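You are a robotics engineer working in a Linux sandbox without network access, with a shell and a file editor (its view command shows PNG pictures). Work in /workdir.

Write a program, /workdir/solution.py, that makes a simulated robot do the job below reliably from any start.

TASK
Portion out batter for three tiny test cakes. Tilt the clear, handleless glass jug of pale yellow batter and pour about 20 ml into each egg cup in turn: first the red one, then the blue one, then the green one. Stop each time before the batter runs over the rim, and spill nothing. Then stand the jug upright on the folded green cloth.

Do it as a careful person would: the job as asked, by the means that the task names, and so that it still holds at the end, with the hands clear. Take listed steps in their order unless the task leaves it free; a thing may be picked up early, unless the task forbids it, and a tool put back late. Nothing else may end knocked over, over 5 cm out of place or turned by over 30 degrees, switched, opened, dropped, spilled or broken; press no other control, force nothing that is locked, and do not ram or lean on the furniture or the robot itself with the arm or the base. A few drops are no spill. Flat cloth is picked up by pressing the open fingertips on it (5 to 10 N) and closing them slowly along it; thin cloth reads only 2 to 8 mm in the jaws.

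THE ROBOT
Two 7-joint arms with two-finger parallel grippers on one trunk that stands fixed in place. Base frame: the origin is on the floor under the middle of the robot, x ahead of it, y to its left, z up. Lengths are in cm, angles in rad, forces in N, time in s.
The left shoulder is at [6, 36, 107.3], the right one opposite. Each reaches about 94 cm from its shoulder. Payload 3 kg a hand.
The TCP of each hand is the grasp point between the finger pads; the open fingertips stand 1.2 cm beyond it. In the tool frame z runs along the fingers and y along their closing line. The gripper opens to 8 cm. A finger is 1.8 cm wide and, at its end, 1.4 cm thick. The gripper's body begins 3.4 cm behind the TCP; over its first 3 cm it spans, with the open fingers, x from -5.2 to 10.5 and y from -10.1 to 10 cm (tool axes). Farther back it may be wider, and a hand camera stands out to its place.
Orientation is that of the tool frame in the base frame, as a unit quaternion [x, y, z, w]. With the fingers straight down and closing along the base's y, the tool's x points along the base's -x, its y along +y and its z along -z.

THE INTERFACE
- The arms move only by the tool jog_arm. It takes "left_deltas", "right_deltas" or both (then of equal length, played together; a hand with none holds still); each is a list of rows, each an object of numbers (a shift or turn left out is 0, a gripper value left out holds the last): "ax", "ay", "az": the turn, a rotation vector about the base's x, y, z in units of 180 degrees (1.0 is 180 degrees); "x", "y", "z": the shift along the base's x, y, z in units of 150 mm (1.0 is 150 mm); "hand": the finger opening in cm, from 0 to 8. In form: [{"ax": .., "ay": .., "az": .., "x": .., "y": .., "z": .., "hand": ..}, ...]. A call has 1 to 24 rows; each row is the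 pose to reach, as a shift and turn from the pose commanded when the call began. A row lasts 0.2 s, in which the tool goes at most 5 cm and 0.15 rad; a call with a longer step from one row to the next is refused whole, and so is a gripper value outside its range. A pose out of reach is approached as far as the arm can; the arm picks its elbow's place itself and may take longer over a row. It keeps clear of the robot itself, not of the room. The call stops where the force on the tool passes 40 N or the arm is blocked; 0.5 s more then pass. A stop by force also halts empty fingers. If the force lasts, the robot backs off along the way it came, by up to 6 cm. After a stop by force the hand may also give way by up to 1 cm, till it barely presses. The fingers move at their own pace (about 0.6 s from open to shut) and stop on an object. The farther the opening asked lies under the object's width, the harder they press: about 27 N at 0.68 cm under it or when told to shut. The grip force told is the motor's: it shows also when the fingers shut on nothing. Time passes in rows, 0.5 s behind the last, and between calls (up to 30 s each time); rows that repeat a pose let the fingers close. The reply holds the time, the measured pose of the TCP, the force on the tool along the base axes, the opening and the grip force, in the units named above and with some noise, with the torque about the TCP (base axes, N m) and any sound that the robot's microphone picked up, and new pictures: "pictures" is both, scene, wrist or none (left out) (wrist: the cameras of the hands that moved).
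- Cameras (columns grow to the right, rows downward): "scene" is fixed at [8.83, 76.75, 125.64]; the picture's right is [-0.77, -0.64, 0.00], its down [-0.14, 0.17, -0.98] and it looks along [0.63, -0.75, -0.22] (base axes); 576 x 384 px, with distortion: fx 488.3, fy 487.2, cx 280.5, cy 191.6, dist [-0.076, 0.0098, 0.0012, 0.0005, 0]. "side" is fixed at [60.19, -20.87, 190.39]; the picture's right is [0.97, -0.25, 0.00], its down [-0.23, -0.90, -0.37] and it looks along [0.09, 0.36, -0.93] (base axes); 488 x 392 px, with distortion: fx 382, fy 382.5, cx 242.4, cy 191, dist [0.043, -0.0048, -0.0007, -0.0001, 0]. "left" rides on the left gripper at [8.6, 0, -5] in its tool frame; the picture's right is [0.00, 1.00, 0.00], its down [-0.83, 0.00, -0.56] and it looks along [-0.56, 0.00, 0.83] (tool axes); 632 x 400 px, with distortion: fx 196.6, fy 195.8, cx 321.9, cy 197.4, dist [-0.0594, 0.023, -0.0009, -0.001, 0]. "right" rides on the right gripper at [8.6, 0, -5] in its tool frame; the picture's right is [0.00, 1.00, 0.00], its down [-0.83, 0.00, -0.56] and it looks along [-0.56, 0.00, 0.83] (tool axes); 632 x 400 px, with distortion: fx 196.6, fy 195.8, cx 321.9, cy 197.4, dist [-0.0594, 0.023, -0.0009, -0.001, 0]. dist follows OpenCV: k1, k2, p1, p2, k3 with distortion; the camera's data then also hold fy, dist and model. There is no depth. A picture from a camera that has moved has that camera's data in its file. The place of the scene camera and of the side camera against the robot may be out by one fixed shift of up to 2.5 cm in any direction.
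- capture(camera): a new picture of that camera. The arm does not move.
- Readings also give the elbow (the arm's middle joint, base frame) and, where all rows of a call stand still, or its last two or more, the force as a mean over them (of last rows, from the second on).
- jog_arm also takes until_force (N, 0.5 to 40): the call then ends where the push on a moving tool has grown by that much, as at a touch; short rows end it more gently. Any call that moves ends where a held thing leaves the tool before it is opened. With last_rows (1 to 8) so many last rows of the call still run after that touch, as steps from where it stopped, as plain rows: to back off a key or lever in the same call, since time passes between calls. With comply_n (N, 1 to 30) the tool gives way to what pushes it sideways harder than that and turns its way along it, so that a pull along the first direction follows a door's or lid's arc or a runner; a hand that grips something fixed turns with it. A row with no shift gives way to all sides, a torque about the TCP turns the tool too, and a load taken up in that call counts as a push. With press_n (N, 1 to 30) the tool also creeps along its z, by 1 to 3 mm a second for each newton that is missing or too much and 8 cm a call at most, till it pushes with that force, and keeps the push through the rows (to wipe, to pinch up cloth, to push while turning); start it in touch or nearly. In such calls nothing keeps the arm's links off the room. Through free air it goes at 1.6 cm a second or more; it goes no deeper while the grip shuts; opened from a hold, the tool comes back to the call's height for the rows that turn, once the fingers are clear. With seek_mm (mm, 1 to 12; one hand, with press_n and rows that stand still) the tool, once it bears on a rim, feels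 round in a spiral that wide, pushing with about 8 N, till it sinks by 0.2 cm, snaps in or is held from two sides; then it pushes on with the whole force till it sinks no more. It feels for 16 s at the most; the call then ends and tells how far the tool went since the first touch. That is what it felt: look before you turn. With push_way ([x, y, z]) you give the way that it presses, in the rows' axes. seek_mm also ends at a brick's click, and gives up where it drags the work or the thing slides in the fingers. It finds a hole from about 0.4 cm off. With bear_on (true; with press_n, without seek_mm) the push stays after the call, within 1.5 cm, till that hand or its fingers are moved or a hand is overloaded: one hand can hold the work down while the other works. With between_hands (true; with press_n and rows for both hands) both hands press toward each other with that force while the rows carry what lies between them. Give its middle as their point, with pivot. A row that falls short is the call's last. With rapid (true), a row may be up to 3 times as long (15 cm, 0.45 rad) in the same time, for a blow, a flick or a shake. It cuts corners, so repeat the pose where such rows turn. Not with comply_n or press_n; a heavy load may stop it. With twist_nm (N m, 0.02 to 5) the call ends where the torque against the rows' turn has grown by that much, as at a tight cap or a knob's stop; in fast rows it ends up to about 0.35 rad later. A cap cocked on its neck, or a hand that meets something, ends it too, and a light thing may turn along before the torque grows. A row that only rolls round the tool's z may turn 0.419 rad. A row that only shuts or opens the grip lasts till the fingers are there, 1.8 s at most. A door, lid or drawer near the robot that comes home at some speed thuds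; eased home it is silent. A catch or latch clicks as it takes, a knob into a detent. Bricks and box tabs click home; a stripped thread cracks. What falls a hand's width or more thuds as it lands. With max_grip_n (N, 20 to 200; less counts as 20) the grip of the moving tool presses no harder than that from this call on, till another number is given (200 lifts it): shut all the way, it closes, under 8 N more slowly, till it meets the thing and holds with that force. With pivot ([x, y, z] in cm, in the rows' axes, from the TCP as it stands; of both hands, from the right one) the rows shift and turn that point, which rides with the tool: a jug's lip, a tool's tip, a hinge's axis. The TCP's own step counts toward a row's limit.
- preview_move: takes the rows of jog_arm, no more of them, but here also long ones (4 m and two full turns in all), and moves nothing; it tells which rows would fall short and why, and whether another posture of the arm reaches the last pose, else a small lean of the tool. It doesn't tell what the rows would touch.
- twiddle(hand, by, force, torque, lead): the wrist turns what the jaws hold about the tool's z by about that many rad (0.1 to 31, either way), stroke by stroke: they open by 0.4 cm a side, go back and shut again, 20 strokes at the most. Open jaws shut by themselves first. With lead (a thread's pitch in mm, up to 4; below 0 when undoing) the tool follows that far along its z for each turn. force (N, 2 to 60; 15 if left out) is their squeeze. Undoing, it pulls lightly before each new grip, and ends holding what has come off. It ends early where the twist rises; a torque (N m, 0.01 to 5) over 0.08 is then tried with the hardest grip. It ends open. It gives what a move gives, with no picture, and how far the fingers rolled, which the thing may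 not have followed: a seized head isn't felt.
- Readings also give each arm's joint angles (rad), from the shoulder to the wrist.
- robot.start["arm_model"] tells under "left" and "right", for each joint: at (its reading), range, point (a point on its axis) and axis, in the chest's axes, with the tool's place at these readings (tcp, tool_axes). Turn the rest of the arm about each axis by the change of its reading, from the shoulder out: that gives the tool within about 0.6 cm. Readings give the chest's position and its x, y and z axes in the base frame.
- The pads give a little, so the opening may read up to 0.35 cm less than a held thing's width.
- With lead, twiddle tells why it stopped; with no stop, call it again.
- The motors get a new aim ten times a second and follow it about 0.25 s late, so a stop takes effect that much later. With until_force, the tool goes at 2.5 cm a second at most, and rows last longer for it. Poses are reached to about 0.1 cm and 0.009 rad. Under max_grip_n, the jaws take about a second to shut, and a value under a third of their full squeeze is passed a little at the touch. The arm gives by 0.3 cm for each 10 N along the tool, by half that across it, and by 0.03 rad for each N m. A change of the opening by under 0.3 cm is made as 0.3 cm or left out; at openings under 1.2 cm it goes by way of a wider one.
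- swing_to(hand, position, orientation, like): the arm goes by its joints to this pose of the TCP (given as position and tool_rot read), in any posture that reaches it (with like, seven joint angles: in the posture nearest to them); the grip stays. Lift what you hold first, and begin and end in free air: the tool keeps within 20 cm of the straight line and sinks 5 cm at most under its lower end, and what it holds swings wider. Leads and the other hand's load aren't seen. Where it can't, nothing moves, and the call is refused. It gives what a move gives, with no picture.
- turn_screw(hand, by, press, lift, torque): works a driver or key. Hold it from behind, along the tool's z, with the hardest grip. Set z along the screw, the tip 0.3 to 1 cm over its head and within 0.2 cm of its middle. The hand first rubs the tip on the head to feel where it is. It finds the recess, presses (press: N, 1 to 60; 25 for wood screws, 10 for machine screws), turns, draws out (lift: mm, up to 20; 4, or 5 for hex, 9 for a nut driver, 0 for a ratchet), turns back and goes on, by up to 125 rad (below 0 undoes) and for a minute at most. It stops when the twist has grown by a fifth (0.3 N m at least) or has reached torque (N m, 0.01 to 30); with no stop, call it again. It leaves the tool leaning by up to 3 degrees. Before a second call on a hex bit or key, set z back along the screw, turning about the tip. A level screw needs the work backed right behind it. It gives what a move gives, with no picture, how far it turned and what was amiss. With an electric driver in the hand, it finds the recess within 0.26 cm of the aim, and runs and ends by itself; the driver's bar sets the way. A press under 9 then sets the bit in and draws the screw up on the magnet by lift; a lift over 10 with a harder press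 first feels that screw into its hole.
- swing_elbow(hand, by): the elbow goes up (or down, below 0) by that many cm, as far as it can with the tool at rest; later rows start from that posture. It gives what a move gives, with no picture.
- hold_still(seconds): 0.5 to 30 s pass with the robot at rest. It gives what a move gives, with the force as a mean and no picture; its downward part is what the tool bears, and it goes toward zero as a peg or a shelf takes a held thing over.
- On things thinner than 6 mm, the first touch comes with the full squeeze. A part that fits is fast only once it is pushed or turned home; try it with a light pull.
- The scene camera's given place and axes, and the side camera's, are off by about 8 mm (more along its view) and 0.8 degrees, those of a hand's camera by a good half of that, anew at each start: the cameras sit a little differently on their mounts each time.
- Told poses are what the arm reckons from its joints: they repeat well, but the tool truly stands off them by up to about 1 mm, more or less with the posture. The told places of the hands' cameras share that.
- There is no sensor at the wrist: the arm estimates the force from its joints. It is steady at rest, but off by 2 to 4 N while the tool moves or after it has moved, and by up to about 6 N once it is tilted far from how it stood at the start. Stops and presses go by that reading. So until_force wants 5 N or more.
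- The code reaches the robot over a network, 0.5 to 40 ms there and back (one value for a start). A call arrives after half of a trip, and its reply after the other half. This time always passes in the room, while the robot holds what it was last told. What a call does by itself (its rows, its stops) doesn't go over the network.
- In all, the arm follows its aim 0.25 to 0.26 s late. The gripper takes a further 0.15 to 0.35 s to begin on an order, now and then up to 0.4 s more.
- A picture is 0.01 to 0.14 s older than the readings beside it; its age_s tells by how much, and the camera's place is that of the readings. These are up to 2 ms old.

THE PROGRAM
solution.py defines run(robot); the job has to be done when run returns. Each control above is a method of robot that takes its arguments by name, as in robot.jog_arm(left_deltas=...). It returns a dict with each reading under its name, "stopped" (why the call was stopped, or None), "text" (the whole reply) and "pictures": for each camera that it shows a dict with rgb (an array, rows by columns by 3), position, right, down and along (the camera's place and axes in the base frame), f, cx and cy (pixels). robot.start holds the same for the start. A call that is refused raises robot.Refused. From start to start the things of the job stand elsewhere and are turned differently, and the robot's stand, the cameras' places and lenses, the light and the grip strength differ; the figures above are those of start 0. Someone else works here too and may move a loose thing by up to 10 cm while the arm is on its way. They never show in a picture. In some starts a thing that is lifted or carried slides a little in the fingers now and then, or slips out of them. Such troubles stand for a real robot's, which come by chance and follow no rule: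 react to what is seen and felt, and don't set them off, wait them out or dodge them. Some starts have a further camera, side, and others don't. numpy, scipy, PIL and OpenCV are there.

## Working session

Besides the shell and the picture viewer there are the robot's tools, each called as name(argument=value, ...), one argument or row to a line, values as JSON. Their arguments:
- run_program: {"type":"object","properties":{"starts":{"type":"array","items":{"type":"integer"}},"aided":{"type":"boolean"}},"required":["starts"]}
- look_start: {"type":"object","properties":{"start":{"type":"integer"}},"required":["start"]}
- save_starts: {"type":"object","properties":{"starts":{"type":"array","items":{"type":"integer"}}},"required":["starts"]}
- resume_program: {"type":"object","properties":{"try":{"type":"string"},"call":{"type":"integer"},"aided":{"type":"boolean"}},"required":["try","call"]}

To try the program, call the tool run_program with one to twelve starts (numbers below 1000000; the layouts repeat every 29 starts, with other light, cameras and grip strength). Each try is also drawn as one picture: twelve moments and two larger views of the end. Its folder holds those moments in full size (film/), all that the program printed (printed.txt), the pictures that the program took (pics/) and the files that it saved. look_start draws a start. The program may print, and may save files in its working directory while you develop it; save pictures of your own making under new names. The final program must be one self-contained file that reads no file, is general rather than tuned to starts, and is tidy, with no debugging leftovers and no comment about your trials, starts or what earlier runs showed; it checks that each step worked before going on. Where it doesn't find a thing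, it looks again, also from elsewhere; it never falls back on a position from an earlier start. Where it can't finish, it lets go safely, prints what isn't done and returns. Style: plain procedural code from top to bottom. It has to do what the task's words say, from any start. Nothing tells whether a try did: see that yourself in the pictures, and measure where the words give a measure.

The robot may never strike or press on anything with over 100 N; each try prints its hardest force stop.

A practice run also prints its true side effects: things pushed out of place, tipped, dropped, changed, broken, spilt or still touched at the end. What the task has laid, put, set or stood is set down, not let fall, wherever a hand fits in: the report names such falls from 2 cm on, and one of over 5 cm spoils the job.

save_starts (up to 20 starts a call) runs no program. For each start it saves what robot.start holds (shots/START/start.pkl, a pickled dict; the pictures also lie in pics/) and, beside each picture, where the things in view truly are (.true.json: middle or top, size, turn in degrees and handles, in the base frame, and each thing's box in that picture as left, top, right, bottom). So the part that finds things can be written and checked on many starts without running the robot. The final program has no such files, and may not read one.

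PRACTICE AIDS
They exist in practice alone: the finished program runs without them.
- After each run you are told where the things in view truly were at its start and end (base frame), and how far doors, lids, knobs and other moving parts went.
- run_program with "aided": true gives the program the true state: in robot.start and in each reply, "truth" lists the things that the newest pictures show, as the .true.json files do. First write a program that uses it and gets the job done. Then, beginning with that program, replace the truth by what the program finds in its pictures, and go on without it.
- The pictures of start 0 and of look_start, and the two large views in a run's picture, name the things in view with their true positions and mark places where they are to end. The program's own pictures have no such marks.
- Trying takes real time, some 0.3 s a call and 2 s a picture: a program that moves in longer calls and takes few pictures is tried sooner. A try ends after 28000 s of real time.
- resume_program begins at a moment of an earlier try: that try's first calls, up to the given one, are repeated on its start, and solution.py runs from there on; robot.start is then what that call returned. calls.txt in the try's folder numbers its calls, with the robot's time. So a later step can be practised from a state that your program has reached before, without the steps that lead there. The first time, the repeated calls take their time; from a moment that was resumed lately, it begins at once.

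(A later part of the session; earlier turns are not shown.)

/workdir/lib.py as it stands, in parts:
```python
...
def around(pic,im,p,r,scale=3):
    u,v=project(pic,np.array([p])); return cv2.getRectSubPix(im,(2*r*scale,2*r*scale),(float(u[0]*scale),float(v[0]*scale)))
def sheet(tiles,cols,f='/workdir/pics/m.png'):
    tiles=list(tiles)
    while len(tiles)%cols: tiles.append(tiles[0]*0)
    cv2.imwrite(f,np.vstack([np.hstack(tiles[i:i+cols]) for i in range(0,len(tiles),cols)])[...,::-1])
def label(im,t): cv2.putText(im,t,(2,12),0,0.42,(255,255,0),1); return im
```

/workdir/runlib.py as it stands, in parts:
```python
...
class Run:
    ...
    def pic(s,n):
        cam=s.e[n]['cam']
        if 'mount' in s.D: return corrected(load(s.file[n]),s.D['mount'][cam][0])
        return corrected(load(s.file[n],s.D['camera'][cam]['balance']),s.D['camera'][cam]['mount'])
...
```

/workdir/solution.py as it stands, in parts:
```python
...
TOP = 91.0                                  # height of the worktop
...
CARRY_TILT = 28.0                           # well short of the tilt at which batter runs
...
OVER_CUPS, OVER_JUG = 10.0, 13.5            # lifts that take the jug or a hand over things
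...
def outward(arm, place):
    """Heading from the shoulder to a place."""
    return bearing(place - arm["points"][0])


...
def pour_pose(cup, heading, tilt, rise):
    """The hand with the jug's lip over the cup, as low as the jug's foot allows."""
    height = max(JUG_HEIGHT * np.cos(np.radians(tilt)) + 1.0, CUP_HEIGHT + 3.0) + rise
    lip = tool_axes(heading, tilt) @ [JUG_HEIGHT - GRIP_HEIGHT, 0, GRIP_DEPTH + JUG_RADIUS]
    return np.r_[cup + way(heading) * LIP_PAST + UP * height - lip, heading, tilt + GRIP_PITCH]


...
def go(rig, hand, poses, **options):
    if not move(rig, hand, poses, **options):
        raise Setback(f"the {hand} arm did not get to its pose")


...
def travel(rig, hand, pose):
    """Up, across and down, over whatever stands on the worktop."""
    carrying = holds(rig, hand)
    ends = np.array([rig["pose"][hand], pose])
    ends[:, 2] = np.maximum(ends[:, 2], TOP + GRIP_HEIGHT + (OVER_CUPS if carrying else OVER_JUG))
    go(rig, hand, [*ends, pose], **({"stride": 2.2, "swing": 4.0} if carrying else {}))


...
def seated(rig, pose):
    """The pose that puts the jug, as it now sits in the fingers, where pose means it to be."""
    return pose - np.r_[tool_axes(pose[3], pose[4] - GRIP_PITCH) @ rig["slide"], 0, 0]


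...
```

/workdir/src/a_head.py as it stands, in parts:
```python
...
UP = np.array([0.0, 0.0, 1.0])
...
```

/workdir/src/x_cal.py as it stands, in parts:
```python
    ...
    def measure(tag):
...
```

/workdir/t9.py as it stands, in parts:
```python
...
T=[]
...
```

```bash
cd /workdir && cat src/z_dev.py src/z_dry.py src/x_cal.py lib.py runlib.py; ls runs* 2>/dev/null | head -30
```

```text
# ======== development logging only
import json, pickle, traceback
np.set_printoptions(precision=2, suppress=True, linewidth=250)
class Spy:
    def __init__(s, robot):
        s.r = robot; s.start = robot.start; s.Refused = robot.Refused; s.n = 0; s.last = robot.start; s.truth = {}; s.log = []; s.rig = None; s.prev = robot.start
        s.note(robot.start, 'start', {})
    def note(s, r, kind, kw):
        if 'clock' in r: s.prev = s.last; s.last = r
        s.log.append(dict(n=s.n, kind=kind, reading={k: v for k, v in r.items() if k not in ('pictures', 'arm_model')},
                          cam=kw.get('camera'), **{k: s.rig and (dict(s.rig[k]) if isinstance(s.rig[k], dict) else s.rig[k]) for k in ('hold', 'things', 'pose', 'level', 'slide')}))
        for t in r.get('truth', []):
            name = t['name']
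            if not name.startswith(('jug', 'egg', 'folded')): continue
            c = np.array(t['centre']); key = name[:3]
            if key == 'egg':
                old = [k for k in s.truth if k.startswith('egg')]
                near = sorted(old, key=lambda k: np.linalg.norm(s.truth[k] - c))
                key = near[0] if near and (len(old) == 3 or np.linalg.norm(s.truth[near[0]] - c) < 4) else f'egg{len(old)}'
            hold = s.rig and s.rig['hold']
            if key == 'jug' and hold:
                p = measured_pose(s.last, hold[0]); ax = tool_axes(p[3], p[4] - GRIP_PITCH)
                rel = np.r_[ax.T @ (c - p[:3]), t['tilt'] - abs(p[4] - GRIP_PITCH)]
                s.rel = rel
                if 'rel' not in s.truth or np.any(abs(rel - s.truth['rel']) > [.2, .2, .2, 1.6]):
                    print(f'  T[{s.n}] in hand', rel, 'w', s.last[hold[0] + '_width'], 'yaw', round((t['yaw'] - p[3]) % 36)); s.truth['rel'] = rel
                s.truth.pop('jug', None)
            elif key not in s.truth or np.linalg.norm(c - s.truth[key]) > 0.25:
                jump = key in s.truth and np.linalg.norm(c - s.truth[key]) > 1.5
                print(f'  T[{s.n}] {key}', c, t['yaw'], t['tilt'], 't', s.last['clock'], *(['MOVED from', s.truth[key], 'hands before/after', [[round(float(np.linalg.norm(s.truth[key] - q[h + '_position']))) for h in HANDS] for q in (s.prev, s.last)]] if jump else [])); s.truth[key] = c
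                if key == 'jug': s.truth.pop('rel', None)
    def __getattr__(s, kind):
        def call(**kw):
            r = getattr(s.r, kind)(**kw); s.n += 1; s.note(r, kind, kw)
            if r.get('stopped') and 'until_force' not in kw: print(f'  [{s.n}] STOP', r['stopped'][:110], [r[h + '_wrist_force'] for h in HANDS], [r[h + '_position'] for h in HANDS])
            for l in r.get('text', '').splitlines():
                if 'sound' in l or 'out of reach' in l: print(f'  [{s.n}] TEXT', l)
            return r
        return call
def spy_on(name, show):
    inner = globals()[name]
    def outer(*a, **k):
        if isinstance(a[0], dict) and 'robot' in a[0]: SPY.rig = a[0]
        out = inner(*a, **k)
        print(f'[{SPY.n}] t={SPY.last["clock"]}', name, show(a, out))
        return out
    globals()[name] = outer
def err(p):
    c = [v for k, v in SPY.truth.items() if k != 'rel']
    return (p[:2] - min(c, key=lambda v: apart(v, p))[:2]) if c else ''
spy_on('search', lambda a, o: {k: v[:2].round(1).tolist() for k, v in a[0]['things'].items()})
spy_on('look', lambda a, o: f"{a[1:]} {o is not None} " + (f"{a[0]['things'][a[2]][:2]} err {err(a[0]['things'][a[2]])}" if a[2:] and a[2] else ''))
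spy_on('camera_mount', lambda a, o: f'{o[0]} {o[1]:.2f}')
spy_on('fit_surface', lambda a, o: f"{o[0]} {o[1]:.2f} level {a[2]:.2f} slide {o[0] - [a[2] - GRIP_HEIGHT, 0, GRIP_DEPTH]} true {getattr(SPY, 'rel', np.zeros(4))[:3] - [0.1, 0, GRIP_DEPTH] if SPY.rig['hold'] else ''}")
spy_on('take_jug', lambda a, o: f"{a[1:]} {a[0]['hold']} {a[0]['pose'][a[1]]} w {a[0]['reading'][a[1] + '_width']} f {a[0]['reading'][a[1] + '_grip_force']}")
spy_on('leave_jug', lambda a, o: f"{a[1]} {a[2]:.0f} {a[0]['hold']}")
spy_on('plan_pour', lambda a, o: f"{a[1]} " + (f"c{o['cost']:.0f} h{o['heading']:.0f} r{o['rise']} {o['watch']}" if o else 'None'))
spy_on('pour', lambda a, o: (a[1], a[0]['next tilt']))
spy_on('cup_level', lambda a, o: f"{a[1]} {o:.2f} {cup_volume(o):.1f} ml  tilt {SPY.rig['pose']['right'][4] - GRIP_PITCH:.1f} {measured_pose(SPY.last, 'right')[4] - GRIP_PITCH:.1f}")
plain_run = run
def run(robot):
    global SPY
    SPY = Spy(robot)
    try:
        plain_run(SPY)
    except Exception:
        print(traceback.format_exc())
    print('end', SPY.n, SPY.last['clock'])
    pickle.dump(dict(log=SPY.log, camera=SPY.rig['camera']), open('log.pkl', 'wb'))
# no batter is poured: the jug is only tipped part of the way
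DONE = set()
def pour(rig, name, plan):
    at = lambda tilt: seated(rig, pour_pose(rig['things'][name], plan['heading'], tilt, plan['rise']))
    tilt = np.degrees(np.arctan2(JUG_HEIGHT + 0.5 - rig["level"], 3.7)) - 8
    go(rig, "right", [at(a) for a in np.linspace(CARRY_TILT, tilt, 6)], stride=1.5, swing=2.5)
    go(rig, "right", [at(a) for a in np.linspace(tilt, CARRY_TILT, 6)], stride=1.5, swing=3.0)
    DONE.add(name); rig['poured'][name] = cup_volume(3.0)
def cup_level(picture, name, cup): return 3.0 if name in DONE else 0.0
def run(robot):
    global PORTION
    rig = {"robot": robot, "reading": robot.start, "pose": {}, "bend": {},
           "arms": {hand: arm_model(robot.start, hand) for hand in HANDS},
           "camera": {hand: {"balance": colour_cast(robot.start["pictures"][hand]),
                             "mount": np.zeros(6), "share": 0.6} for hand in HANDS},
           "things": {}, "seen from": {}, "poured": dict.fromkeys(CUPS, 0.0),
           "hold": None, "slide": None, "firm": False, "level": None, "next tilt": None}
    search(rig, [*CUPS, "jug", "cloth"]); things = rig['things']
    pass_jug(rig, [POURER])
    ref = grip_pose(np.r_[things['red'][0] + 8, things['red'][1] - 12, TOP], 70, rise=12)
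    def measure(tag):
        travel(rig, 'right', ref); robot.hold_still(seconds=3); out = []
        for i in range(2):
            p = snap(rig, 'right'); m = rig['camera']['right']['mount']
            tool = np.array([p["right"], p["down"], p["along"]]).T @ (CAMERA_AXES @ turn(np.radians(m[3:])).T)
            pose = measured_pose({'right_tool_rot': Rotation.from_matrix(tool).as_quat(), 'right_position': p['position'] - tool @ (CAMERA + m[:3])}, 'right')
            out.append(fit_surface(p, pose, rig['level'])[0][0] + GRIP_HEIGHT); robot.hold_still(seconds=0.6)
        rig['level'] = np.mean(out)
        print('MEASURE', tag, np.round(out, 3).tolist(), rig['reading']['right_width'])
    measure('start'); measure('start')
    for name, targets in (('red', (27, 0, 0, 0, 0, 0, 0, 0)), ('blue', (29, 0, 0, 0, 0, 0))):
        plan = plan_pour(rig['arms'], name, things)
        park(rig, 'left', 1)
        travel(rig, 'left', plan['watch']); look(rig, 'left', name); look(rig, 'left', name)
        at = lambda tilt: seated(rig, pour_pose(things[name], plan["heading"], tilt, plan["rise"]))
        for PORTION in targets:
            travel(rig, "right", seated(rig, pour_pose(things[name], plan["heading"], CARRY_TILT, OVER_CUPS)))
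            if PORTION:
                look(rig, 'left', name); pour(rig, name, plan); tilt = rig['next tilt'] + 1.5 - 0.1
            else:
                tilt += 0.2
                go(rig, "right", [at(a) for a in np.linspace(CARRY_TILT, tilt - 4, 6)], stride=1.5, swing=2.5)
                go(rig, "right", [at(tilt)], swing=0.4)
                robot.hold_still(seconds=3); snap(rig, 'left')
                go(rig, "right", [at(tilt - 7)], swing=3.5); robot.hold_still(seconds=1.5)
                go(rig, "right", [at(a) for a in np.linspace(tilt - 10, CARRY_TILT, 5)], stride=1.5, swing=3.0)
                rig['next tilt'] = tilt - 1.5
            measure(f'{name} {PORTION} {tilt:.2f}')
            p = snap(rig, 'left'); print('CUP', name, PORTION, SPY.n, cup_level(p, name, things[name]))
exec(''.join(open(f'/workdir/src/{n}.py').read() for n in ('a_head','b_arm','c_plan','d_see')))
from truthlib import *
import camlib
def dev(p,b=None): return developed(p,colour_cast(p) if b is None else b)
def load(f,b=None): return dev(camlib.load(f),b)
_start=start
def start(s):
    st=_start(s); st['pictures']={k:dev(v) for k,v in st['pictures'].items()}; return st
np.set_printoptions(precision=2,suppress=True,linewidth=200)
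def draw(pic,curves,crop=None,scale=3,col=(255,0,255),im=None):
    if im is None: im=cv2.resize(pic['rgb'],None,fx=scale,fy=scale,interpolation=cv2.INTER_CUBIC)
    for c in curves:
        u,v=project(pic,np.array(c))
        for a,b in zip(u,v):
            if abs(a)<5000 and abs(b)<5000: cv2.circle(im,(int((a+.5)*scale),int((b+.5)*scale)),1,col,-1)
    return im
def around(pic,im,p,r,scale=3):
    u,v=project(pic,np.array([p])); return cv2.getRectSubPix(im,(2*r*scale,2*r*scale),(float(u[0]*scale),float(v[0]*scale)))
def sheet(tiles,cols,f='/workdir/pics/m.png'):
    tiles=list(tiles)
    while len(tiles)%cols: tiles.append(tiles[0]*0)
    cv2.imwrite(f,np.vstack([np.hstack(tiles[i:i+cols]) for i in range(0,len(tiles),cols)])[...,::-1])
def label(im,t): cv2.putText(im,t,(2,12),0,0.42,(255,255,0),1); return im
import pickle, glob
exec(open('/workdir/lib.py').read())
class Run:
    def __init__(s,run):
        s.name=run; s.D=pickle.load(open(f'/workdir/runs/{run}/log.pkl','rb')); s.L=s.D['log']
        fs=[f for f in sorted(glob.glob(f'/workdir/runs/{run}/pics/*.png'),key=lambda f:int(f.split('/')[-1].split('_')[0])) if '/000_' not in f]
        caps=[e for e in s.L if e['kind']=='capture']; assert len(caps)==len(fs),(len(caps),len(fs))
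        s.file={e['n']:f for e,f in zip(caps,fs)}; s.caps=caps; s.e={e['n']:e for e in s.L}
    def pic(s,n):
        cam=s.e[n]['cam']
        if 'mount' in s.D: return corrected(load(s.file[n]),s.D['mount'][cam][0])
        return corrected(load(s.file[n],s.D['camera'][cam]['balance']),s.D['camera'][cam]['mount'])
    def truth(s,n,name,near=None):
        for e in s.L[n::-1]:
            c=[t for t in e['reading'].get('truth',[]) if t['name'].startswith(name)]
            if near is not None: c=[t for t in c if apart(np.array(t['centre']),np.array(near))<3]
            if c: return c[0]
    def reading(s,n):
        for e in s.L[n::-1]:
            if 'clock' in e['reading']: return e['reading']
exec(open('/workdir/src/e_move.py').read().split('def holds')[0])
def inhand(R,n):
    e=R.e[n]; t=[t for t in e['reading'].get('truth',[]) if t['name'].startswith('jug')]
    if not t or not e['hold']: return None
    t=t[0]; r=R.reading(n); p=measured_pose(r,e['hold'][0]); ax=tool_axes(p[3],p[4]-GRIP_PITCH)
    return np.r_[ax.T@(np.array(t['centre'])-p[:3]),t['tilt']-(p[4]-GRIP_PITCH)],r[e['hold'][0]+'_width'],r[e['hold'][0]+'_grip_force'],p,r['clock']
003_start0
004_start0
005_start0
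006_start0
007_start0
008_start0
008_start1
008_start3
008_start4
009_start1
010_start1
011_start6
012_start6
```

```bash
cd /workdir && sed -i "s/s.rig = None; s.prev = robot.start/s.rig = None; s.prev = robot.start; s.rel = np.zeros(4)/" src/z_dev.py && cat src/[a-f]_*.py src/x_cal.py src/z_dev.py > solution.py && python3 -c "import ast;ast.parse(open('solution.py').read())" && echo ok
```

```text
ok
```

run_program(
  starts=[6],
  aided=true,
)

```text
start 6: the program ran to its end; ended at 487 s after 438 calls; force stops 0; side effects: spilled 5 ml or g; batter jug is still touched; something was spilt; picture: runs/013_start6/film.png
truly, at the start (base frame, cm): jug of waffle batter middle [63.0, 3.6, 97.0], turned -55.0 degrees; egg cup middle [65.3, -19.8, 93.1], turned 140.0 degrees; egg cup middle [83.5, -21.8, 93.1], turned -14.0 degrees; egg cup middle [71.0, -36.1, 93.1], turned 171.0 degrees; folded cleaning cloth middle [81.7, 36.2, 91.8], turned -139.0 degrees
truly, at the end (base frame, cm): jug of waffle batter middle [72.9, -31.8, 108.9], turned -45.0 degrees; egg cup middle [65.3, -19.8, 93.1], turned 140.0 degrees; egg cup middle [83.5, -21.8, 93.1], turned -14.0 degrees; egg cup middle [71.0, -36.1, 93.1], turned 171.0 degrees; folded cleaning cloth middle [81.7, 36.2, 91.8], turned -139.0 degrees; hob power key middle [64.4, -58.0, 91.6], slid to -0.0 (shut 0.0, open 0.2); kitchen roll middle [103.0, 10.0, 102.5], turned -90.0 degrees; hob minus key middle [64.4, -62.0, 91.6], slid to -0.0 (shut 0.0, open 0.2); hob plus key middle [64.4, -66.0, 91.6], slid to -0.0 (shut 0.0, open 0.2); pepper jar middle [95.5, 26.5, 96.5], turned -70.0 degrees
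truly, parts that move: air fryer timer dial turns from 0 (shut) to 270 (open) degrees: 0 at the start, 0 to 0 on the way, 0 at the end; air fryer temperature dial turns from 0 (shut) to 270 (open) degrees: 0 at the start, 0 to 0 on the way, 0 at the end; hob power key slides from 0 (shut) to 2 (open) mm: -0 at the start, -0 to -0 on the way, -0 at the end; hob minus key slides from 0 (shut) to 2 (open) mm: -0 at the start, -0 to -0 on the way, -0 at the end; hob plus key slides from 0 (shut) to 2 (open) mm: -0 at the start, -0 to -0 on the way, -0 at the end; hob one zone key slides from 0 (shut) to 2 (open) mm: -0 at the start, -0 to -0 on the way, -0 at the end; top tableware drawer slides from 0 (shut) to 450 (open) mm: 0 at the start, 0 to 0 on the way, 0 at the end
1.01] 0.58 level 5.71 slide [-0.4  -0.    0.06] true [-0.09  0.02  0.01]
MEASURE blue 29 63.62 [5.304, 5.312] 7.62
[363] t=346.1 cup_level blue 3.91 29.7 ml  tilt 0.0 0.0
CUP blue 29 363 3.9122019518409354
  T[364] in hand [ 0.03  0.08  0.95 -2.08] w 7.62 yaw 31
  T[372] in hand [ 0.02 -0.01  0.96  1.93] w 7.62 yaw 29
[374] t=371.7 fit_surface [-0.66 -0.01  1.02] 0.60 level 5.31 slide [-0.06 -0.01  0.07] true [ 0.01 -0.01 -0.01]
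[376] t=372.8 fit_surface [-0.64 -0.    1.02] 0.58 level 5.31 slide [-0.05 -0.    0.07] true [-0.09 -0.01 -0.01]
MEASURE blue 0 63.82 [5.244, 5.256] 7.62
[378] t=373.9 cup_level blue 4.13 32.4 ml  tilt 0.0 -0.1
CUP blue 0 378 4.129407235161699
  T[379] in hand [ 0.08  0.06  0.97 -1.81] w 7.62 yaw 30
  T[387] in hand [0.03 0.05 0.98 1.98] w 7.62 yaw 29
[389] t=401.2 fit_surface [-0.69 -0.01  1.02] 0.58 level 5.25 slide [-0.04 -0.01  0.07] true [-0.03  0.03  0.02]
[391] t=402.4 fit_surface [-0.7  -0.01  1.03] 0.58 level 5.25 slide [-0.05 -0.01  0.08] true [-0.03  0.03  0.02]
MEASURE blue 0 64.02 [5.207, 5.203] 7.62
[393] t=403.5 cup_level blue 4.30 34.6 ml  tilt 0.0 0.1
CUP blue 0 393 4.3
  T[394] in hand [ 0.04 -0.01  0.97 -2.1 ] w 7.62 yaw 31
  T[402] in hand [0.1  0.06 1.02 1.99] w 7.62 yaw 29
[404] t=429.1 fit_surface [-0.77 -0.01  1.05] 0.58 level 5.21 slide [-0.08 -0.01  0.1 ] true [-0.02  0.05  0.01]
[406] t=430.2 fit_surface [-0.77 -0.01  1.05] 0.55 level 5.21 slide [-0.07 -0.01  0.1 ] true [-0.02  0.06 -0.  ]
MEASURE blue 0 64.22 [5.126, 5.131] 7.62
[408] t=431.3 cup_level blue 4.30 34.6 ml  tilt 0.0 0.0
CUP blue 0 408 4.3
  T[409] in hand [ 0.06  0.07  0.98 -2.07] w 7.62 yaw 31
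  T[417] in hand [0.1  0.04 1.03 1.71] w 7.62 yaw 29
[419] t=456.9 fit_surface [-0.77 -0.01  1.04] 0.57 level 5.13 slide [ 0.   -0.01  0.09] true [-0.    0.02  0.09]
[421] t=458.1 fit_surface [-0.78 -0.    1.05] 0.55 level 5.13 slide [-0.01 -0.    0.1 ] true [-0.    0.02  0.09]
MEASURE blue 0 64.42 [5.133, 5.12] 7.62
[423] t=459.2 cup_level blue 4.30 34.6 ml  tilt 0.0 -0.0
CUP blue 0 423 4.3
  T[424] in hand [ 0.04  0.03  1.03 -2.09] w 7.62 yaw 31
  T[432] in hand [0.01 0.07 1.   1.86] w 7.62 yaw 29
[434] t=484.8 fit_surface [-0.82 -0.01  1.07] 0.52 level 5.13 slide [-0.05 -0.01  0.12] true [-0.06  0.06  0.02]
[436] t=486.0 fit_surface [-0.83 -0.02  1.07] 0.53 level 5.13 slide [-0.06 -0.02  0.12] true [-0.06  0.06  0.02]
MEASURE blue 0 64.62 [5.079, 5.069] 7.62
[438] t=487.1 cup_level blue 4.30 34.6 ml  tilt 0.0 -0.2
CUP blue 0 438 4.3
end 438 487.1
```

```bash
cd /workdir && grep -E "MEASURE|CUP|TEXT|STOP" runs/013_start6/printed.txt
```

```text
MEASURE start [6.256, 6.254] 7.66
MEASURE start [6.264, 6.264] 7.66
MEASURE red 27 59.32 [5.889, 5.894] 7.64
CUP red 27 133 3.6701324574622727
MEASURE red 0 59.52 [5.885, 5.897] 7.64
CUP red 0 148 3.8795292401156223
MEASURE red 0 59.72 [5.845, 5.836] 7.64
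CUP red 0 163 3.9913969619689578
MEASURE red 0 59.92 [5.799, 5.795] 7.64
CUP red 0 178 4.082270313610609
MEASURE red 0 60.12 [5.782, 5.785] 7.64
CUP red 0 193 4.084931589585241
MEASURE red 0 60.32 [5.76, 5.751] 7.64
CUP red 0 208 4.110284911648996
MEASURE red 0 60.52 [5.734, 5.735] 7.64
CUP red 0 223 4.153022028680092
MEASURE red 0 60.72 [5.709, 5.719] 7.64
CUP red 0 238 4.163746242511507
MEASURE blue 29 63.62 [5.304, 5.312] 7.62
CUP blue 29 363 3.9122019518409354
MEASURE blue 0 63.82 [5.244, 5.256] 7.62
CUP blue 0 378 4.129407235161699
MEASURE blue 0 64.02 [5.207, 5.203] 7.62
CUP blue 0 393 4.3
MEASURE blue 0 64.22 [5.126, 5.131] 7.62
CUP blue 0 408 4.3
MEASURE blue 0 64.42 [5.133, 5.12] 7.62
CUP blue 0 423 4.3
MEASURE blue 0 64.62 [5.079, 5.069] 7.62
CUP blue 0 438 4.3
```

```bash
cd /workdir && cat > t11.py <<'E'
exec(open('runlib.py').read())
R=Run('013_start6'); T=[]
for name,ns in (('red',(133,148,163,178,193,208,223,238)),('blue',(363,378,393,408,423,438))):
    for n in ns:
        p=R.pic(n); cup=R.e[n]['things'][name]
        im=cv2.resize(p['rgb'],None,fx=6,fy=6,interpolation=cv2.INTER_CUBIC)
        T.append(label(around(p,im,cup+UP*2.8,30,6),f'{name} {n}'))
sheet(T,4)
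E
python3 t11.py
```

```text
(no output)
```

View /workdir/pics/m.png

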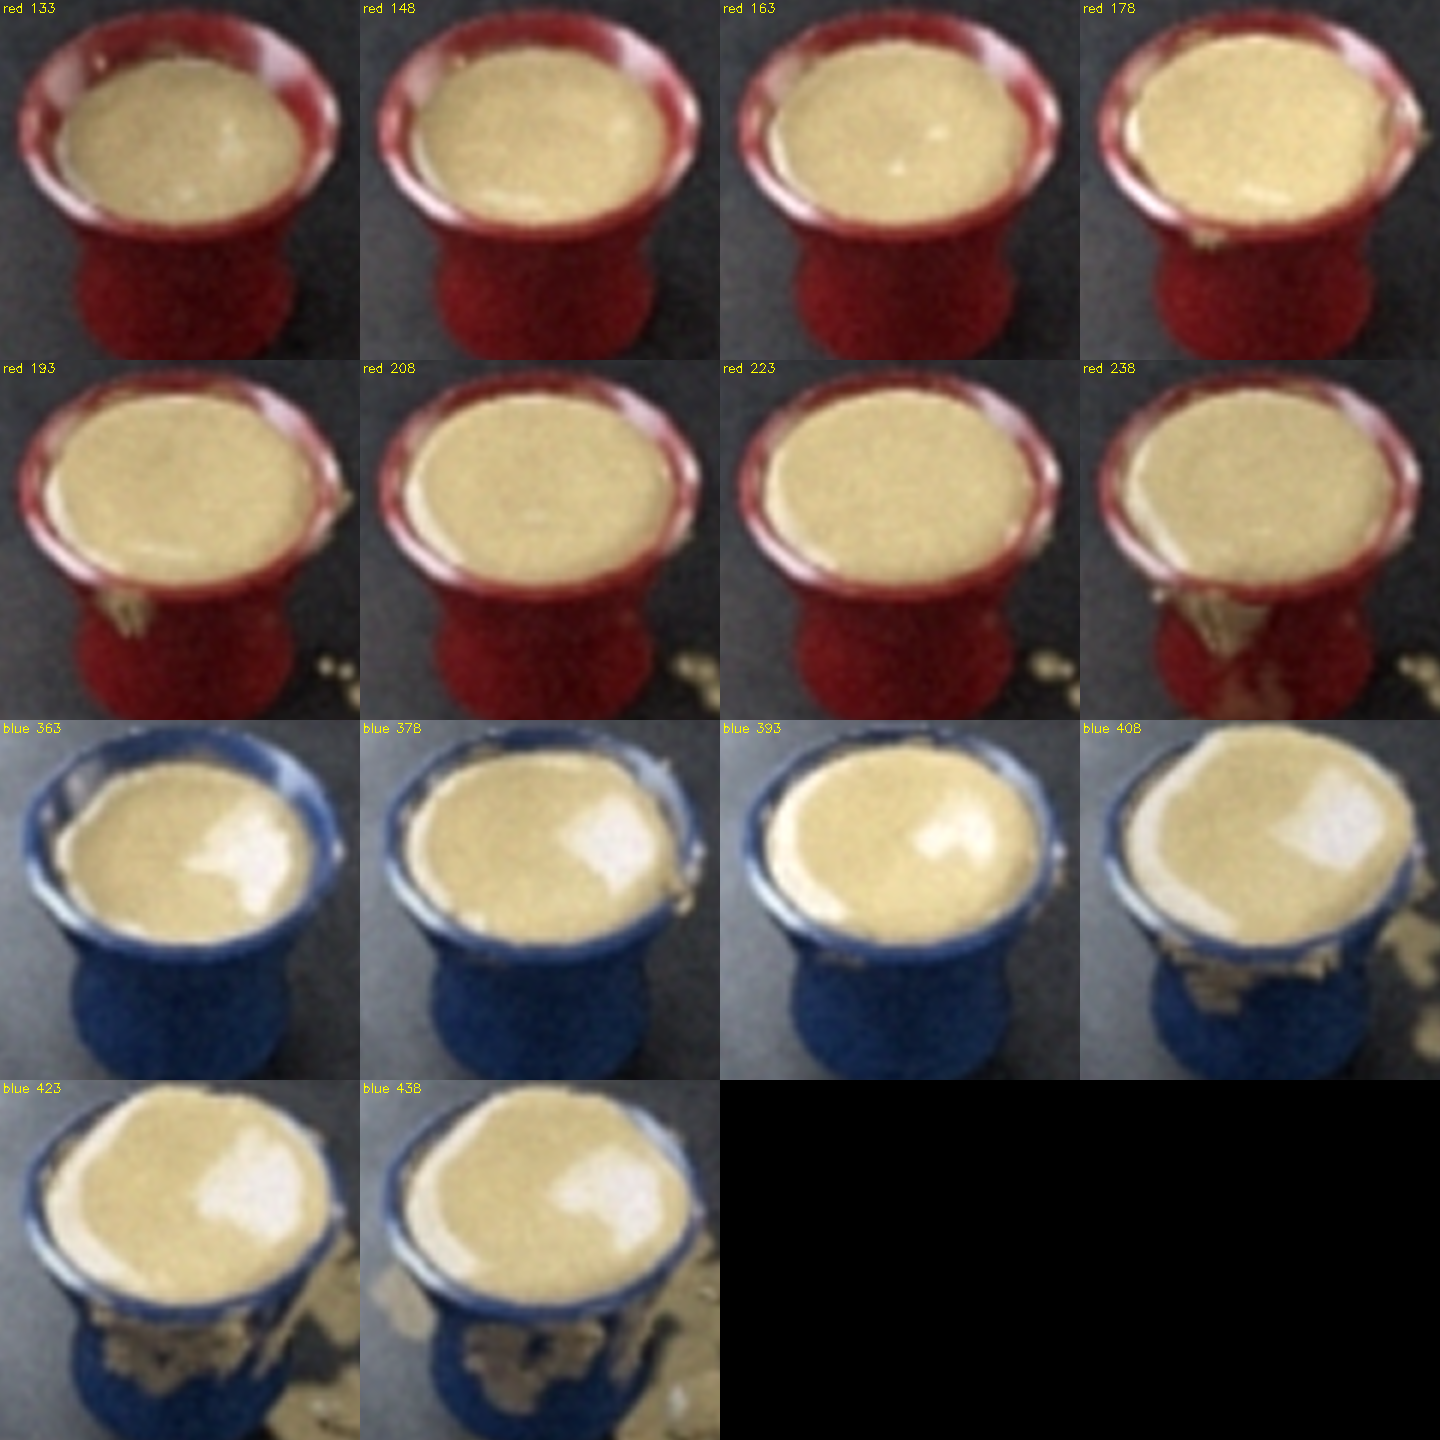

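```bash
cd /workdir && python3 - <<'E'
s=open('src/x_cal.py').read()
head=s.split("    for name, targets in")[0]
open('src/x_spill.py','w').write(head+'''    spot = np.array([72.0, -8.0, TOP]); heading = outward(rig['arms']['right'], spot) + 45
    at = lambda tilt: seated(rig, pour_pose(spot, heading, tilt, 0))
    travel(rig, "right", seated(rig, pour_pose(spot, heading, CARRY_TILT, OVER_CUPS)))
    go(rig, "right", [at(a) for a in np.linspace(CARRY_TILT, 54, 6)], stride=1.5, swing=2.5)
    go(rig, "right", [at(64.6)], swing=0.2)
    robot.hold_still(seconds=4)
    go(rig, "right", [at(57)], swing=3.5); robot.hold_still(seconds=1.5)
    go(rig, "right", [at(a) for a in np.linspace(54, CARRY_TILT, 5)], stride=1.5, swing=3.0)
    measure('end'); measure('end'); measure('end')
''')
E
cat src/[a-f]_*.py src/x_spill.py src/z_dev.py > solution.py && python3 -c "import ast;ast.parse(open('solution.py').read())" && echo ok
```

```text
ok
```

run_program(
  starts=[6],
  aided=true,
)

```text
start 6: the program ran to its end; ended at 88 s after 50 calls; force stops 0; side effects: spilled 47 ml or g; batter jug is still touched; something was spilt; picture: runs/014_start6/film.png
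truly, at the start (base frame, cm): jug of waffle batter middle [63.0, 3.6, 97.0], turned -55.0 degrees; egg cup middle [65.3, -19.8, 93.1], turned 140.0 degrees; egg cup middle [83.5, -21.8, 93.1], turned -14.0 degrees; egg cup middle [71.0, -36.1, 93.1], turned 171.0 degrees; folded cleaning cloth middle [81.7, 36.2, 91.8], turned -139.0 degrees
truly, at the end (base frame, cm): jug of waffle batter middle [72.9, -31.9, 108.9], turned -47.0 degrees; egg cup middle [65.3, -20.1, 93.1], turned 141.0 degrees; egg cup middle [83.5, -21.8, 93.1], turned -14.0 degrees; egg cup middle [71.0, -36.1, 93.1], turned 171.0 degrees; folded cleaning cloth middle [81.7, 36.2, 91.8], turned -139.0 degrees; hob power key middle [64.4, -58.0, 91.6], slid to -0.0 (shut 0.0, open 0.2); air fryer timer dial middle [83.3, 54.5, 112.9], turned to 0.0 degrees (shut 0.0, open 270.0); air fryer temperature dial middle [83.3, 63.5, 112.9], turned to 0.0 degrees (shut 0.0, open 270.0)
truly, parts that move: air fryer timer dial turns from 0 (shut) to 270 (open) degrees: 0 at the start, 0 to 0 on the way, 0 at the end; air fryer temperature dial turns from 0 (shut) to 270 (open) degrees: 0 at the start, 0 to 0 on the way, 0 at the end; hob power key slides from 0 (shut) to 2 (open) mm: -0 at the start, -0 to -0 on the way, -0 at the end; hob minus key slides from 0 (shut) to 2 (open) mm: -0 at the start, -0 to -0 on the way, -0 at the end; hob plus key slides from 0 (shut) to 2 (open) mm: -0 at the start, -0 to -0 on the way, -0 at the end; hob one zone key slides from 0 (shut) to 2 (open) mm: -0 at the start, -0 to -0 on the way, -0 at the end; top tableware drawer slides from 0 (shut) to 450 (open) mm: 0 at the start, 0 to 0 on the way, 0 at the end
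  T[0] jug [63.   3.6 97. ] -55.0 0 t 0.0
  T[0] egg0 [ 65.3 -19.8  93.1] 140.0 0 t 0.0
  T[0] egg1 [ 83.5 -21.8  93.1] -14.0 0 t 0.0
  T[0] egg2 [ 71.  -36.1  93.1] 171.0 0 t 0.0
  T[0] fol [81.7 36.2 91.8] -139.0 0 t 0.0
[2] t=0.0 search {'red': [64.9, -19.9], 'blue': [83.1, -21.8], 'green': [70.8, -36.2], 'jug': [62.3, 3.3], 'cloth': [81.6, 35.9]}
[6] t=9.5 camera_mount [-0.11 -0.03  0.55 -0.15 -0.71 -0.02] 1.00
[6] t=9.5 look ('right', 'jug') True [62.92  3.47] err [-0.08 -0.13]
[8] t=12.2 look ('right', 'jug') True [62.97  3.65] err [-0.03  0.05]
  T[11] jug [63.2  3.9 97. ] -56.0 0 t 16.8
[13] t=18.7 fit_surface [ 0.45 -0.04  0.99] 0.97 level 6.69 slide [-0.34 -0.04  0.04] true 
  T[14] in hand [ 0.09  0.08  0.95 -0.15] w 7.69 yaw 27
[14] t=19.6 take_jug ('right', 1) ('right', 1) [62.72  3.22 97.9  60.92 12.  ] w 7.69 f 33.0
[17] t=28.0 fit_surface [0.36 0.   0.95] 1.00 level 6.35 slide [-0.1  0.   0. ] true [-0.08 -0.   -0.1 ]
[19] t=29.1 fit_surface [0.36 0.01 0.95] 1.00 level 6.35 slide [-0.1   0.01  0.  ] true [-0.08 -0.   -0.1 ]
MEASURE start [6.257, 6.256] 7.66
[22] t=33.8 fit_surface [0.37 0.   0.95] 1.00 level 6.26 slide [ 0.01  0.   -0.  ] true [-0.08 -0.   -0.1 ]
[24] t=34.9 fit_surface [0.37 0.01 0.95] 1.00 level 6.26 slide [ 0.01  0.01 -0.  ] true [-0.08 -0.   -0.1 ]
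MEASURE start [6.266, 6.266] 7.66
  T[32] egg0 [ 65.3 -20.1  93.1] 141.0 0 t 61.7
[37] t=73.7 fit_surface [-1.02  0.01  1.01] 0.75 level 6.27 slide [-1.39  0.01  0.06] true [-0.06  0.02 -0.05]
[39] t=74.9 fit_surface [-1.02  0.01  1.01] 0.77 level 6.27 slide [-1.39  0.01  0.06] true [-0.06  0.02 -0.05]
MEASURE end [4.879, 4.88] 7.66
[42] t=79.5 fit_surface [-0.85  0.01  0.95] 0.78 level 4.88 slide [ 0.17  0.01 -0.  ] true [-0.06  0.02 -0.05]
[44] t=80.6 fit_surface [-0.84  0.01  0.94] 0.75 level 4.88 slide [ 0.18  0.01 -0.01] true [-0.06  0.02 -0.05]
MEASURE end [5.054, 5.057] 7.66
[47] t=85.3 fit_surface [-0.86  0.01  0.97] 0.78 level 5.06 slide [-0.02  0.01  0.02] true [-0.06  0.02 -0.05]
[49] t=86.4 fit_surface [-0.86  0.01  0.97] 0.78 level 5.06 slide [-0.02  0.01  0.02] true [-0.06  0.02 -0.05]
MEASURE end [5.04, 5.038] 7.66
end 50 87.5
```

```bash
cd /workdir && cat > t12.py <<'E'
exec(open('runlib.py').read())
import sys
R=Run(sys.argv[1])
H=[0.35,2.48,3.05,3.4,3.67,3.88,3.99,4.08,4.3]; V=[0,3.6,7,10,12.6,14.6,16.1,17.6,20.3]
import re
for l in open(f'runs/{sys.argv[1]}/printed.txt'):
    m=re.match(r'\[(\d+)\] t=(\S+) cup_level (\w+) (\S+) .*tilt (\S+) (\S+)',l)
    if m: print(m[1],m[2],m[3],m[4],f'{np.interp(float(m[4]),H,V):.1f}',m[5],m[6],end=' | ')
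E
python3 t12.py 013_start6 | fold -w 200
```

```text
33 47.7 red 0.00 0.0 54.3 54.2 | 35 48.4 red 0.00 0.0 54.6 54.6 | 37 49.2 red 0.00 0.0 54.9 54.9 | 39 49.9 red 0.00 0.0 55.2 55.3 | 41 50.6 red 0.00 0.0 55.5 55.3 | 43 51.4 red 0.00 0.0 55.8 55.7 | 45
 52.2 red 0.00 0.0 56.1 56.2 | 47 53.0 red 0.00 0.0 56.4 56.2 | 49 53.7 red 0.00 0.0 56.7 56.6 | 51 54.4 red 0.00 0.0 57.0 57.3 | 53 55.2 red 0.00 0.0 57.3 57.2 | 55 55.9 red 1.17 1.4 57.6 57.7 | 56 5
5.9 red 1.13 1.3 57.6 57.7 | 57 55.9 red 1.10 1.3 57.6 57.7 | 58 55.9 red 0.99 1.1 57.6 57.7 | 59 55.9 red 1.15 1.4 57.6 57.7 | 60 55.9 red 1.33 1.7 57.6 57.7 | 61 55.9 red 1.48 1.9 57.6 57.7 | 62 55.
9 red 1.41 1.8 57.6 57.7 | 63 55.9 red 1.54 2.0 57.6 57.7 | 64 55.9 red 1.66 2.2 57.6 57.7 | 65 55.9 red 1.80 2.5 57.6 57.7 | 66 55.9 red 1.85 2.5 57.6 57.7 | 67 55.9 red 1.89 2.6 57.6 57.7 | 68 55.9 
red 1.83 2.5 57.6 57.7 | 69 55.9 red 1.77 2.4 57.6 57.7 | 71 60.6 red 1.81 2.5 57.9 57.7 | 72 60.6 red 1.99 2.8 57.9 57.7 | 73 60.6 red 2.20 3.1 57.9 57.7 | 74 60.6 red 2.23 3.2 57.9 57.7 | 75 60.6 re
d 2.30 3.3 57.9 57.7 | 76 60.6 red 2.35 3.4 57.9 57.7 | 77 60.6 red 2.30 3.3 57.9 57.7 | 78 60.6 red 2.33 3.3 57.9 57.7 | 80 63.4 red 2.40 3.5 58.2 58.1 | 81 63.4 red 2.33 3.3 58.2 58.1 | 82 63.4 red 
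2.39 3.4 58.2 58.1 | 83 63.4 red 2.54 4.0 58.2 58.1 | 84 63.4 red 2.47 3.6 58.2 58.1 | 85 63.4 red 2.63 4.5 58.2 58.1 | 86 63.4 red 2.51 3.8 58.2 58.1 | 87 63.4 red 2.56 4.1 58.2 58.1 | 89 66.2 red 2.
64 4.6 58.5 58.8 | 90 66.2 red 2.62 4.4 58.5 58.8 | 91 66.2 red 2.71 5.0 58.5 58.8 | 92 66.2 red 2.78 5.4 58.5 58.8 | 93 66.2 red 2.74 5.2 58.5 58.8 | 94 66.2 red 2.84 5.7 58.5 58.8 | 95 66.2 red 2.86
 5.9 58.5 58.8 | 96 66.2 red 2.88 6.0 58.5 58.8 | 97 66.2 red 2.92 6.2 58.5 58.8 | 98 66.2 red 3.01 6.8 58.5 58.8 | 99 66.2 red 3.07 7.2 58.5 58.8 | 100 66.2 red 3.07 7.2 58.5 58.8 | 101 66.2 red 3.09
 7.3 58.5 58.8 | 102 66.2 red 3.06 7.1 58.5 58.8 | 104 70.6 red 3.15 7.9 58.8 58.8 | 105 70.6 red 3.17 8.0 58.8 58.8 | 106 70.6 red 3.24 8.6 58.8 58.8 | 107 70.6 red 3.28 9.0 58.8 58.8 | 108 70.6 red 
3.29 9.1 58.8 58.8 | 109 70.6 red 3.27 8.9 58.8 58.8 | 110 70.6 red 3.29 9.1 58.8 58.8 | 111 70.6 red 3.30 9.1 58.8 58.8 | 113 73.4 red 3.34 9.5 59.1 59.2 | 114 73.4 red 3.39 9.9 59.1 59.2 | 115 73.4 
red 3.39 9.9 59.1 59.2 | 116 73.4 red 3.42 10.2 59.1 59.2 | 117 73.4 red 3.42 10.2 59.1 59.2 | 118 73.4 red 3.44 10.4 59.1 59.2 | 119 73.4 red 3.45 10.5 59.1 59.2 | 120 73.4 red 3.48 10.8 59.1 59.2 | 
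122 76.1 red 3.56 11.5 59.4 59.2 | 123 76.1 red 3.59 11.8 59.4 59.2 | 133 90.5 red 3.67 12.6 0.0 -0.0 | 148 117.7 red 3.88 14.6 0.0 0.1 | 163 144.7 red 3.99 16.1 0.0 -0.0 | 178 171.6 red 4.08 17.6 0.0
 -0.0 | 193 198.7 red 4.08 17.6 0.0 0.0 | 208 225.6 red 4.11 18.0 0.0 0.1 | 223 252.5 red 4.15 18.5 0.0 0.2 | 238 279.4 red 4.16 18.6 0.0 0.1 | 247 298.9 blue 0.00 0.0 59.2 59.3 | 249 299.6 blue 0.00 
0.0 59.5 59.3 | 251 300.4 blue 0.00 0.0 59.8 59.7 | 253 301.1 blue 0.00 0.0 60.1 60.4 | 255 301.8 blue 0.00 0.0 60.4 60.4 | 257 302.6 blue 0.00 0.0 60.7 60.8 | 259 303.3 blue 0.00 0.0 61.0 60.8 | 261 
304.0 blue 0.75 0.7 61.3 61.5 | 262 304.0 blue 0.74 0.7 61.3 61.5 | 263 304.0 blue 0.73 0.6 61.3 61.5 | 264 304.0 blue 0.73 0.6 61.3 61.5 | 265 304.0 blue 0.98 1.1 61.3 61.5 | 266 304.0 blue 0.99 1.1 
61.3 61.5 | 267 304.0 blue 1.02 1.1 61.3 61.5 | 268 304.0 blue 0.99 1.1 61.3 61.5 | 269 304.0 blue 1.08 1.2 61.3 61.5 | 270 304.0 blue 1.07 1.2 61.3 61.5 | 272 307.3 blue 1.37 1.7 61.6 61.5 | 273 307.
3 blue 1.54 2.0 61.6 61.5 | 274 307.3 blue 1.40 1.8 61.6 61.5 | 275 307.3 blue 1.53 2.0 61.6 61.5 | 276 307.3 blue 1.44 1.8 61.6 61.5 | 277 307.3 blue 1.67 2.2 61.6 61.5 | 278 307.3 blue 1.74 2.3 61.6
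 61.5 | 279 307.3 blue 1.78 2.4 61.6 61.5 | 280 307.3 blue 1.84 2.5 61.6 61.5 | 281 307.3 blue 1.90 2.6 61.6 61.5 | 282 307.3 blue 2.15 3.0 61.6 61.5 | 283 307.3 blue 2.10 3.0 61.6 61.5 | 284 307.3 bl
ue 2.19 3.1 61.6 61.5 | 285 307.3 blue 2.28 3.3 61.6 61.5 | 286 307.3 blue 2.34 3.4 61.6 61.5 | 287 307.3 blue 2.34 3.4 61.6 61.5 | 288 307.3 blue 2.36 3.4 61.6 61.5 | 289 307.3 blue 2.37 3.4 61.6 61.
5 | 290 307.3 blue 2.37 3.4 61.6 61.5 | 292 313.2 blue 2.39 3.4 61.9 61.9 | 293 313.2 blue 2.47 3.6 61.9 61.9 | 294 313.2 blue 2.57 4.1 61.9 61.9 | 295 313.2 blue 2.50 3.7 61.9 61.9 | 296 313.2 blue 2
.63 4.5 61.9 61.9 | 297 313.2 blue 2.56 4.1 61.9 61.9 | 298 313.2 blue 2.50 3.7 61.9 61.9 | 299 313.2 blue 2.55 4.0 61.9 61.9 | 301 315.9 blue 2.56 4.1 62.2 61.9 | 302 315.9 blue 2.51 3.8 62.2 61.9 | 
303 315.9 blue 2.56 4.1 62.2 61.9 | 304 315.9 blue 2.62 4.4 62.2 61.9 | 305 315.9 blue 2.60 4.3 62.2 61.9 | 306 315.9 blue 2.62 4.4 62.2 61.9 | 307 315.9 blue 2.58 4.2 62.2 61.9 | 308 315.9 blue 2.66 
4.7 62.2 61.9 | 310 318.6 blue 2.67 4.7 62.5 62.2 | 311 318.6 blue 2.69 4.9 62.5 62.2 | 312 318.6 blue 2.71 5.0 62.5 62.2 | 313 318.6 blue 2.69 4.9 62.5 62.2 | 314 318.6 blue 2.78 5.4 62.5 62.2 | 315 
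318.6 blue 2.79 5.4 62.5 62.2 | 316 318.6 blue 2.79 5.4 62.5 62.2 | 317 318.6 blue 2.78 5.4 62.5 62.2 | 319 321.3 blue 2.83 5.7 62.8 63.0 | 320 321.3 blue 2.84 5.7 62.8 63.0 | 321 321.3 blue 2.82 5.6 
62.8 63.0 | 322 321.3 blue 2.86 5.9 62.8 63.0 | 323 321.3 blue 2.95 6.4 62.8 63.0 | 324 321.3 blue 2.98 6.6 62.8 63.0 | 325 321.3 blue 3.08 7.3 62.8 63.0 | 326 321.3 blue 3.09 7.3 62.8 63.0 | 327 321.
3 blue 3.15 7.9 62.8 63.0 | 328 321.3 blue 3.14 7.8 62.8 63.0 | 329 321.3 blue 3.19 8.2 62.8 63.0 | 330 321.3 blue 3.20 8.3 62.8 63.0 | 331 321.3 blue 3.22 8.5 62.8 63.0 | 333 325.4 blue 3.34 9.5 63.1
 63.0 | 334 325.4 blue 3.34 9.5 63.1 63.0 | 335 325.4 blue 3.37 9.7 63.1 63.0 | 336 325.4 blue 3.35 9.6 63.1 63.0 | 337 325.4 blue 3.37 9.7 63.1 63.0 | 338 325.4 blue 3.37 9.7 63.1 63.0 | 339 325.4 bl
ue 3.38 9.8 63.1 63.0 | 340 325.4 blue 3.38 9.8 63.1 63.0 | 342 328.1 blue 3.48 10.8 63.4 63.4 | 343 328.1 blue 3.49 10.9 63.4 63.4 | 344 328.1 blue 3.48 10.8 63.4 63.4 | 345 328.1 blue 3.50 11.0 63.4
 63.4 | 346 328.1 blue 3.57 11.6 63.4 63.4 | 347 328.1 blue 3.60 11.9 63.4 63.4 | 348 328.1 blue 3.63 12.2 63.4 63.4 | 349 328.1 blue 3.64 12.3 63.4 63.4 | 350 328.1 blue 3.64 12.3 63.4 63.4 | 351 328
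.1 blue 3.61 12.0 63.4 63.4 | 353 331.4 blue 3.76 13.5 63.7 63.4 | 363 346.1 blue 3.91 15.0 0.0 0.0 | 378 373.9 blue 4.13 18.2 0.0 -0.1 | 393 403.5 blue 4.30 20.3 0.0 0.1 | 408 431.3 blue 4.30 20.3 0.
0 0.0 | 423 459.2 blue 4.30 20.3 0.0 -0.0 | 438 487.1 blue 4.30 20.3 0.0 -0.2 | 
```

```bash
cd /workdir && sed -n 1,200p runs/013_start6/calls.txt | awk 'NR>25 && NR<135' | cut -c1-70 | paste - - - | column -t -s$'\t' | head -50
```

```text
bash: column: command not found
```

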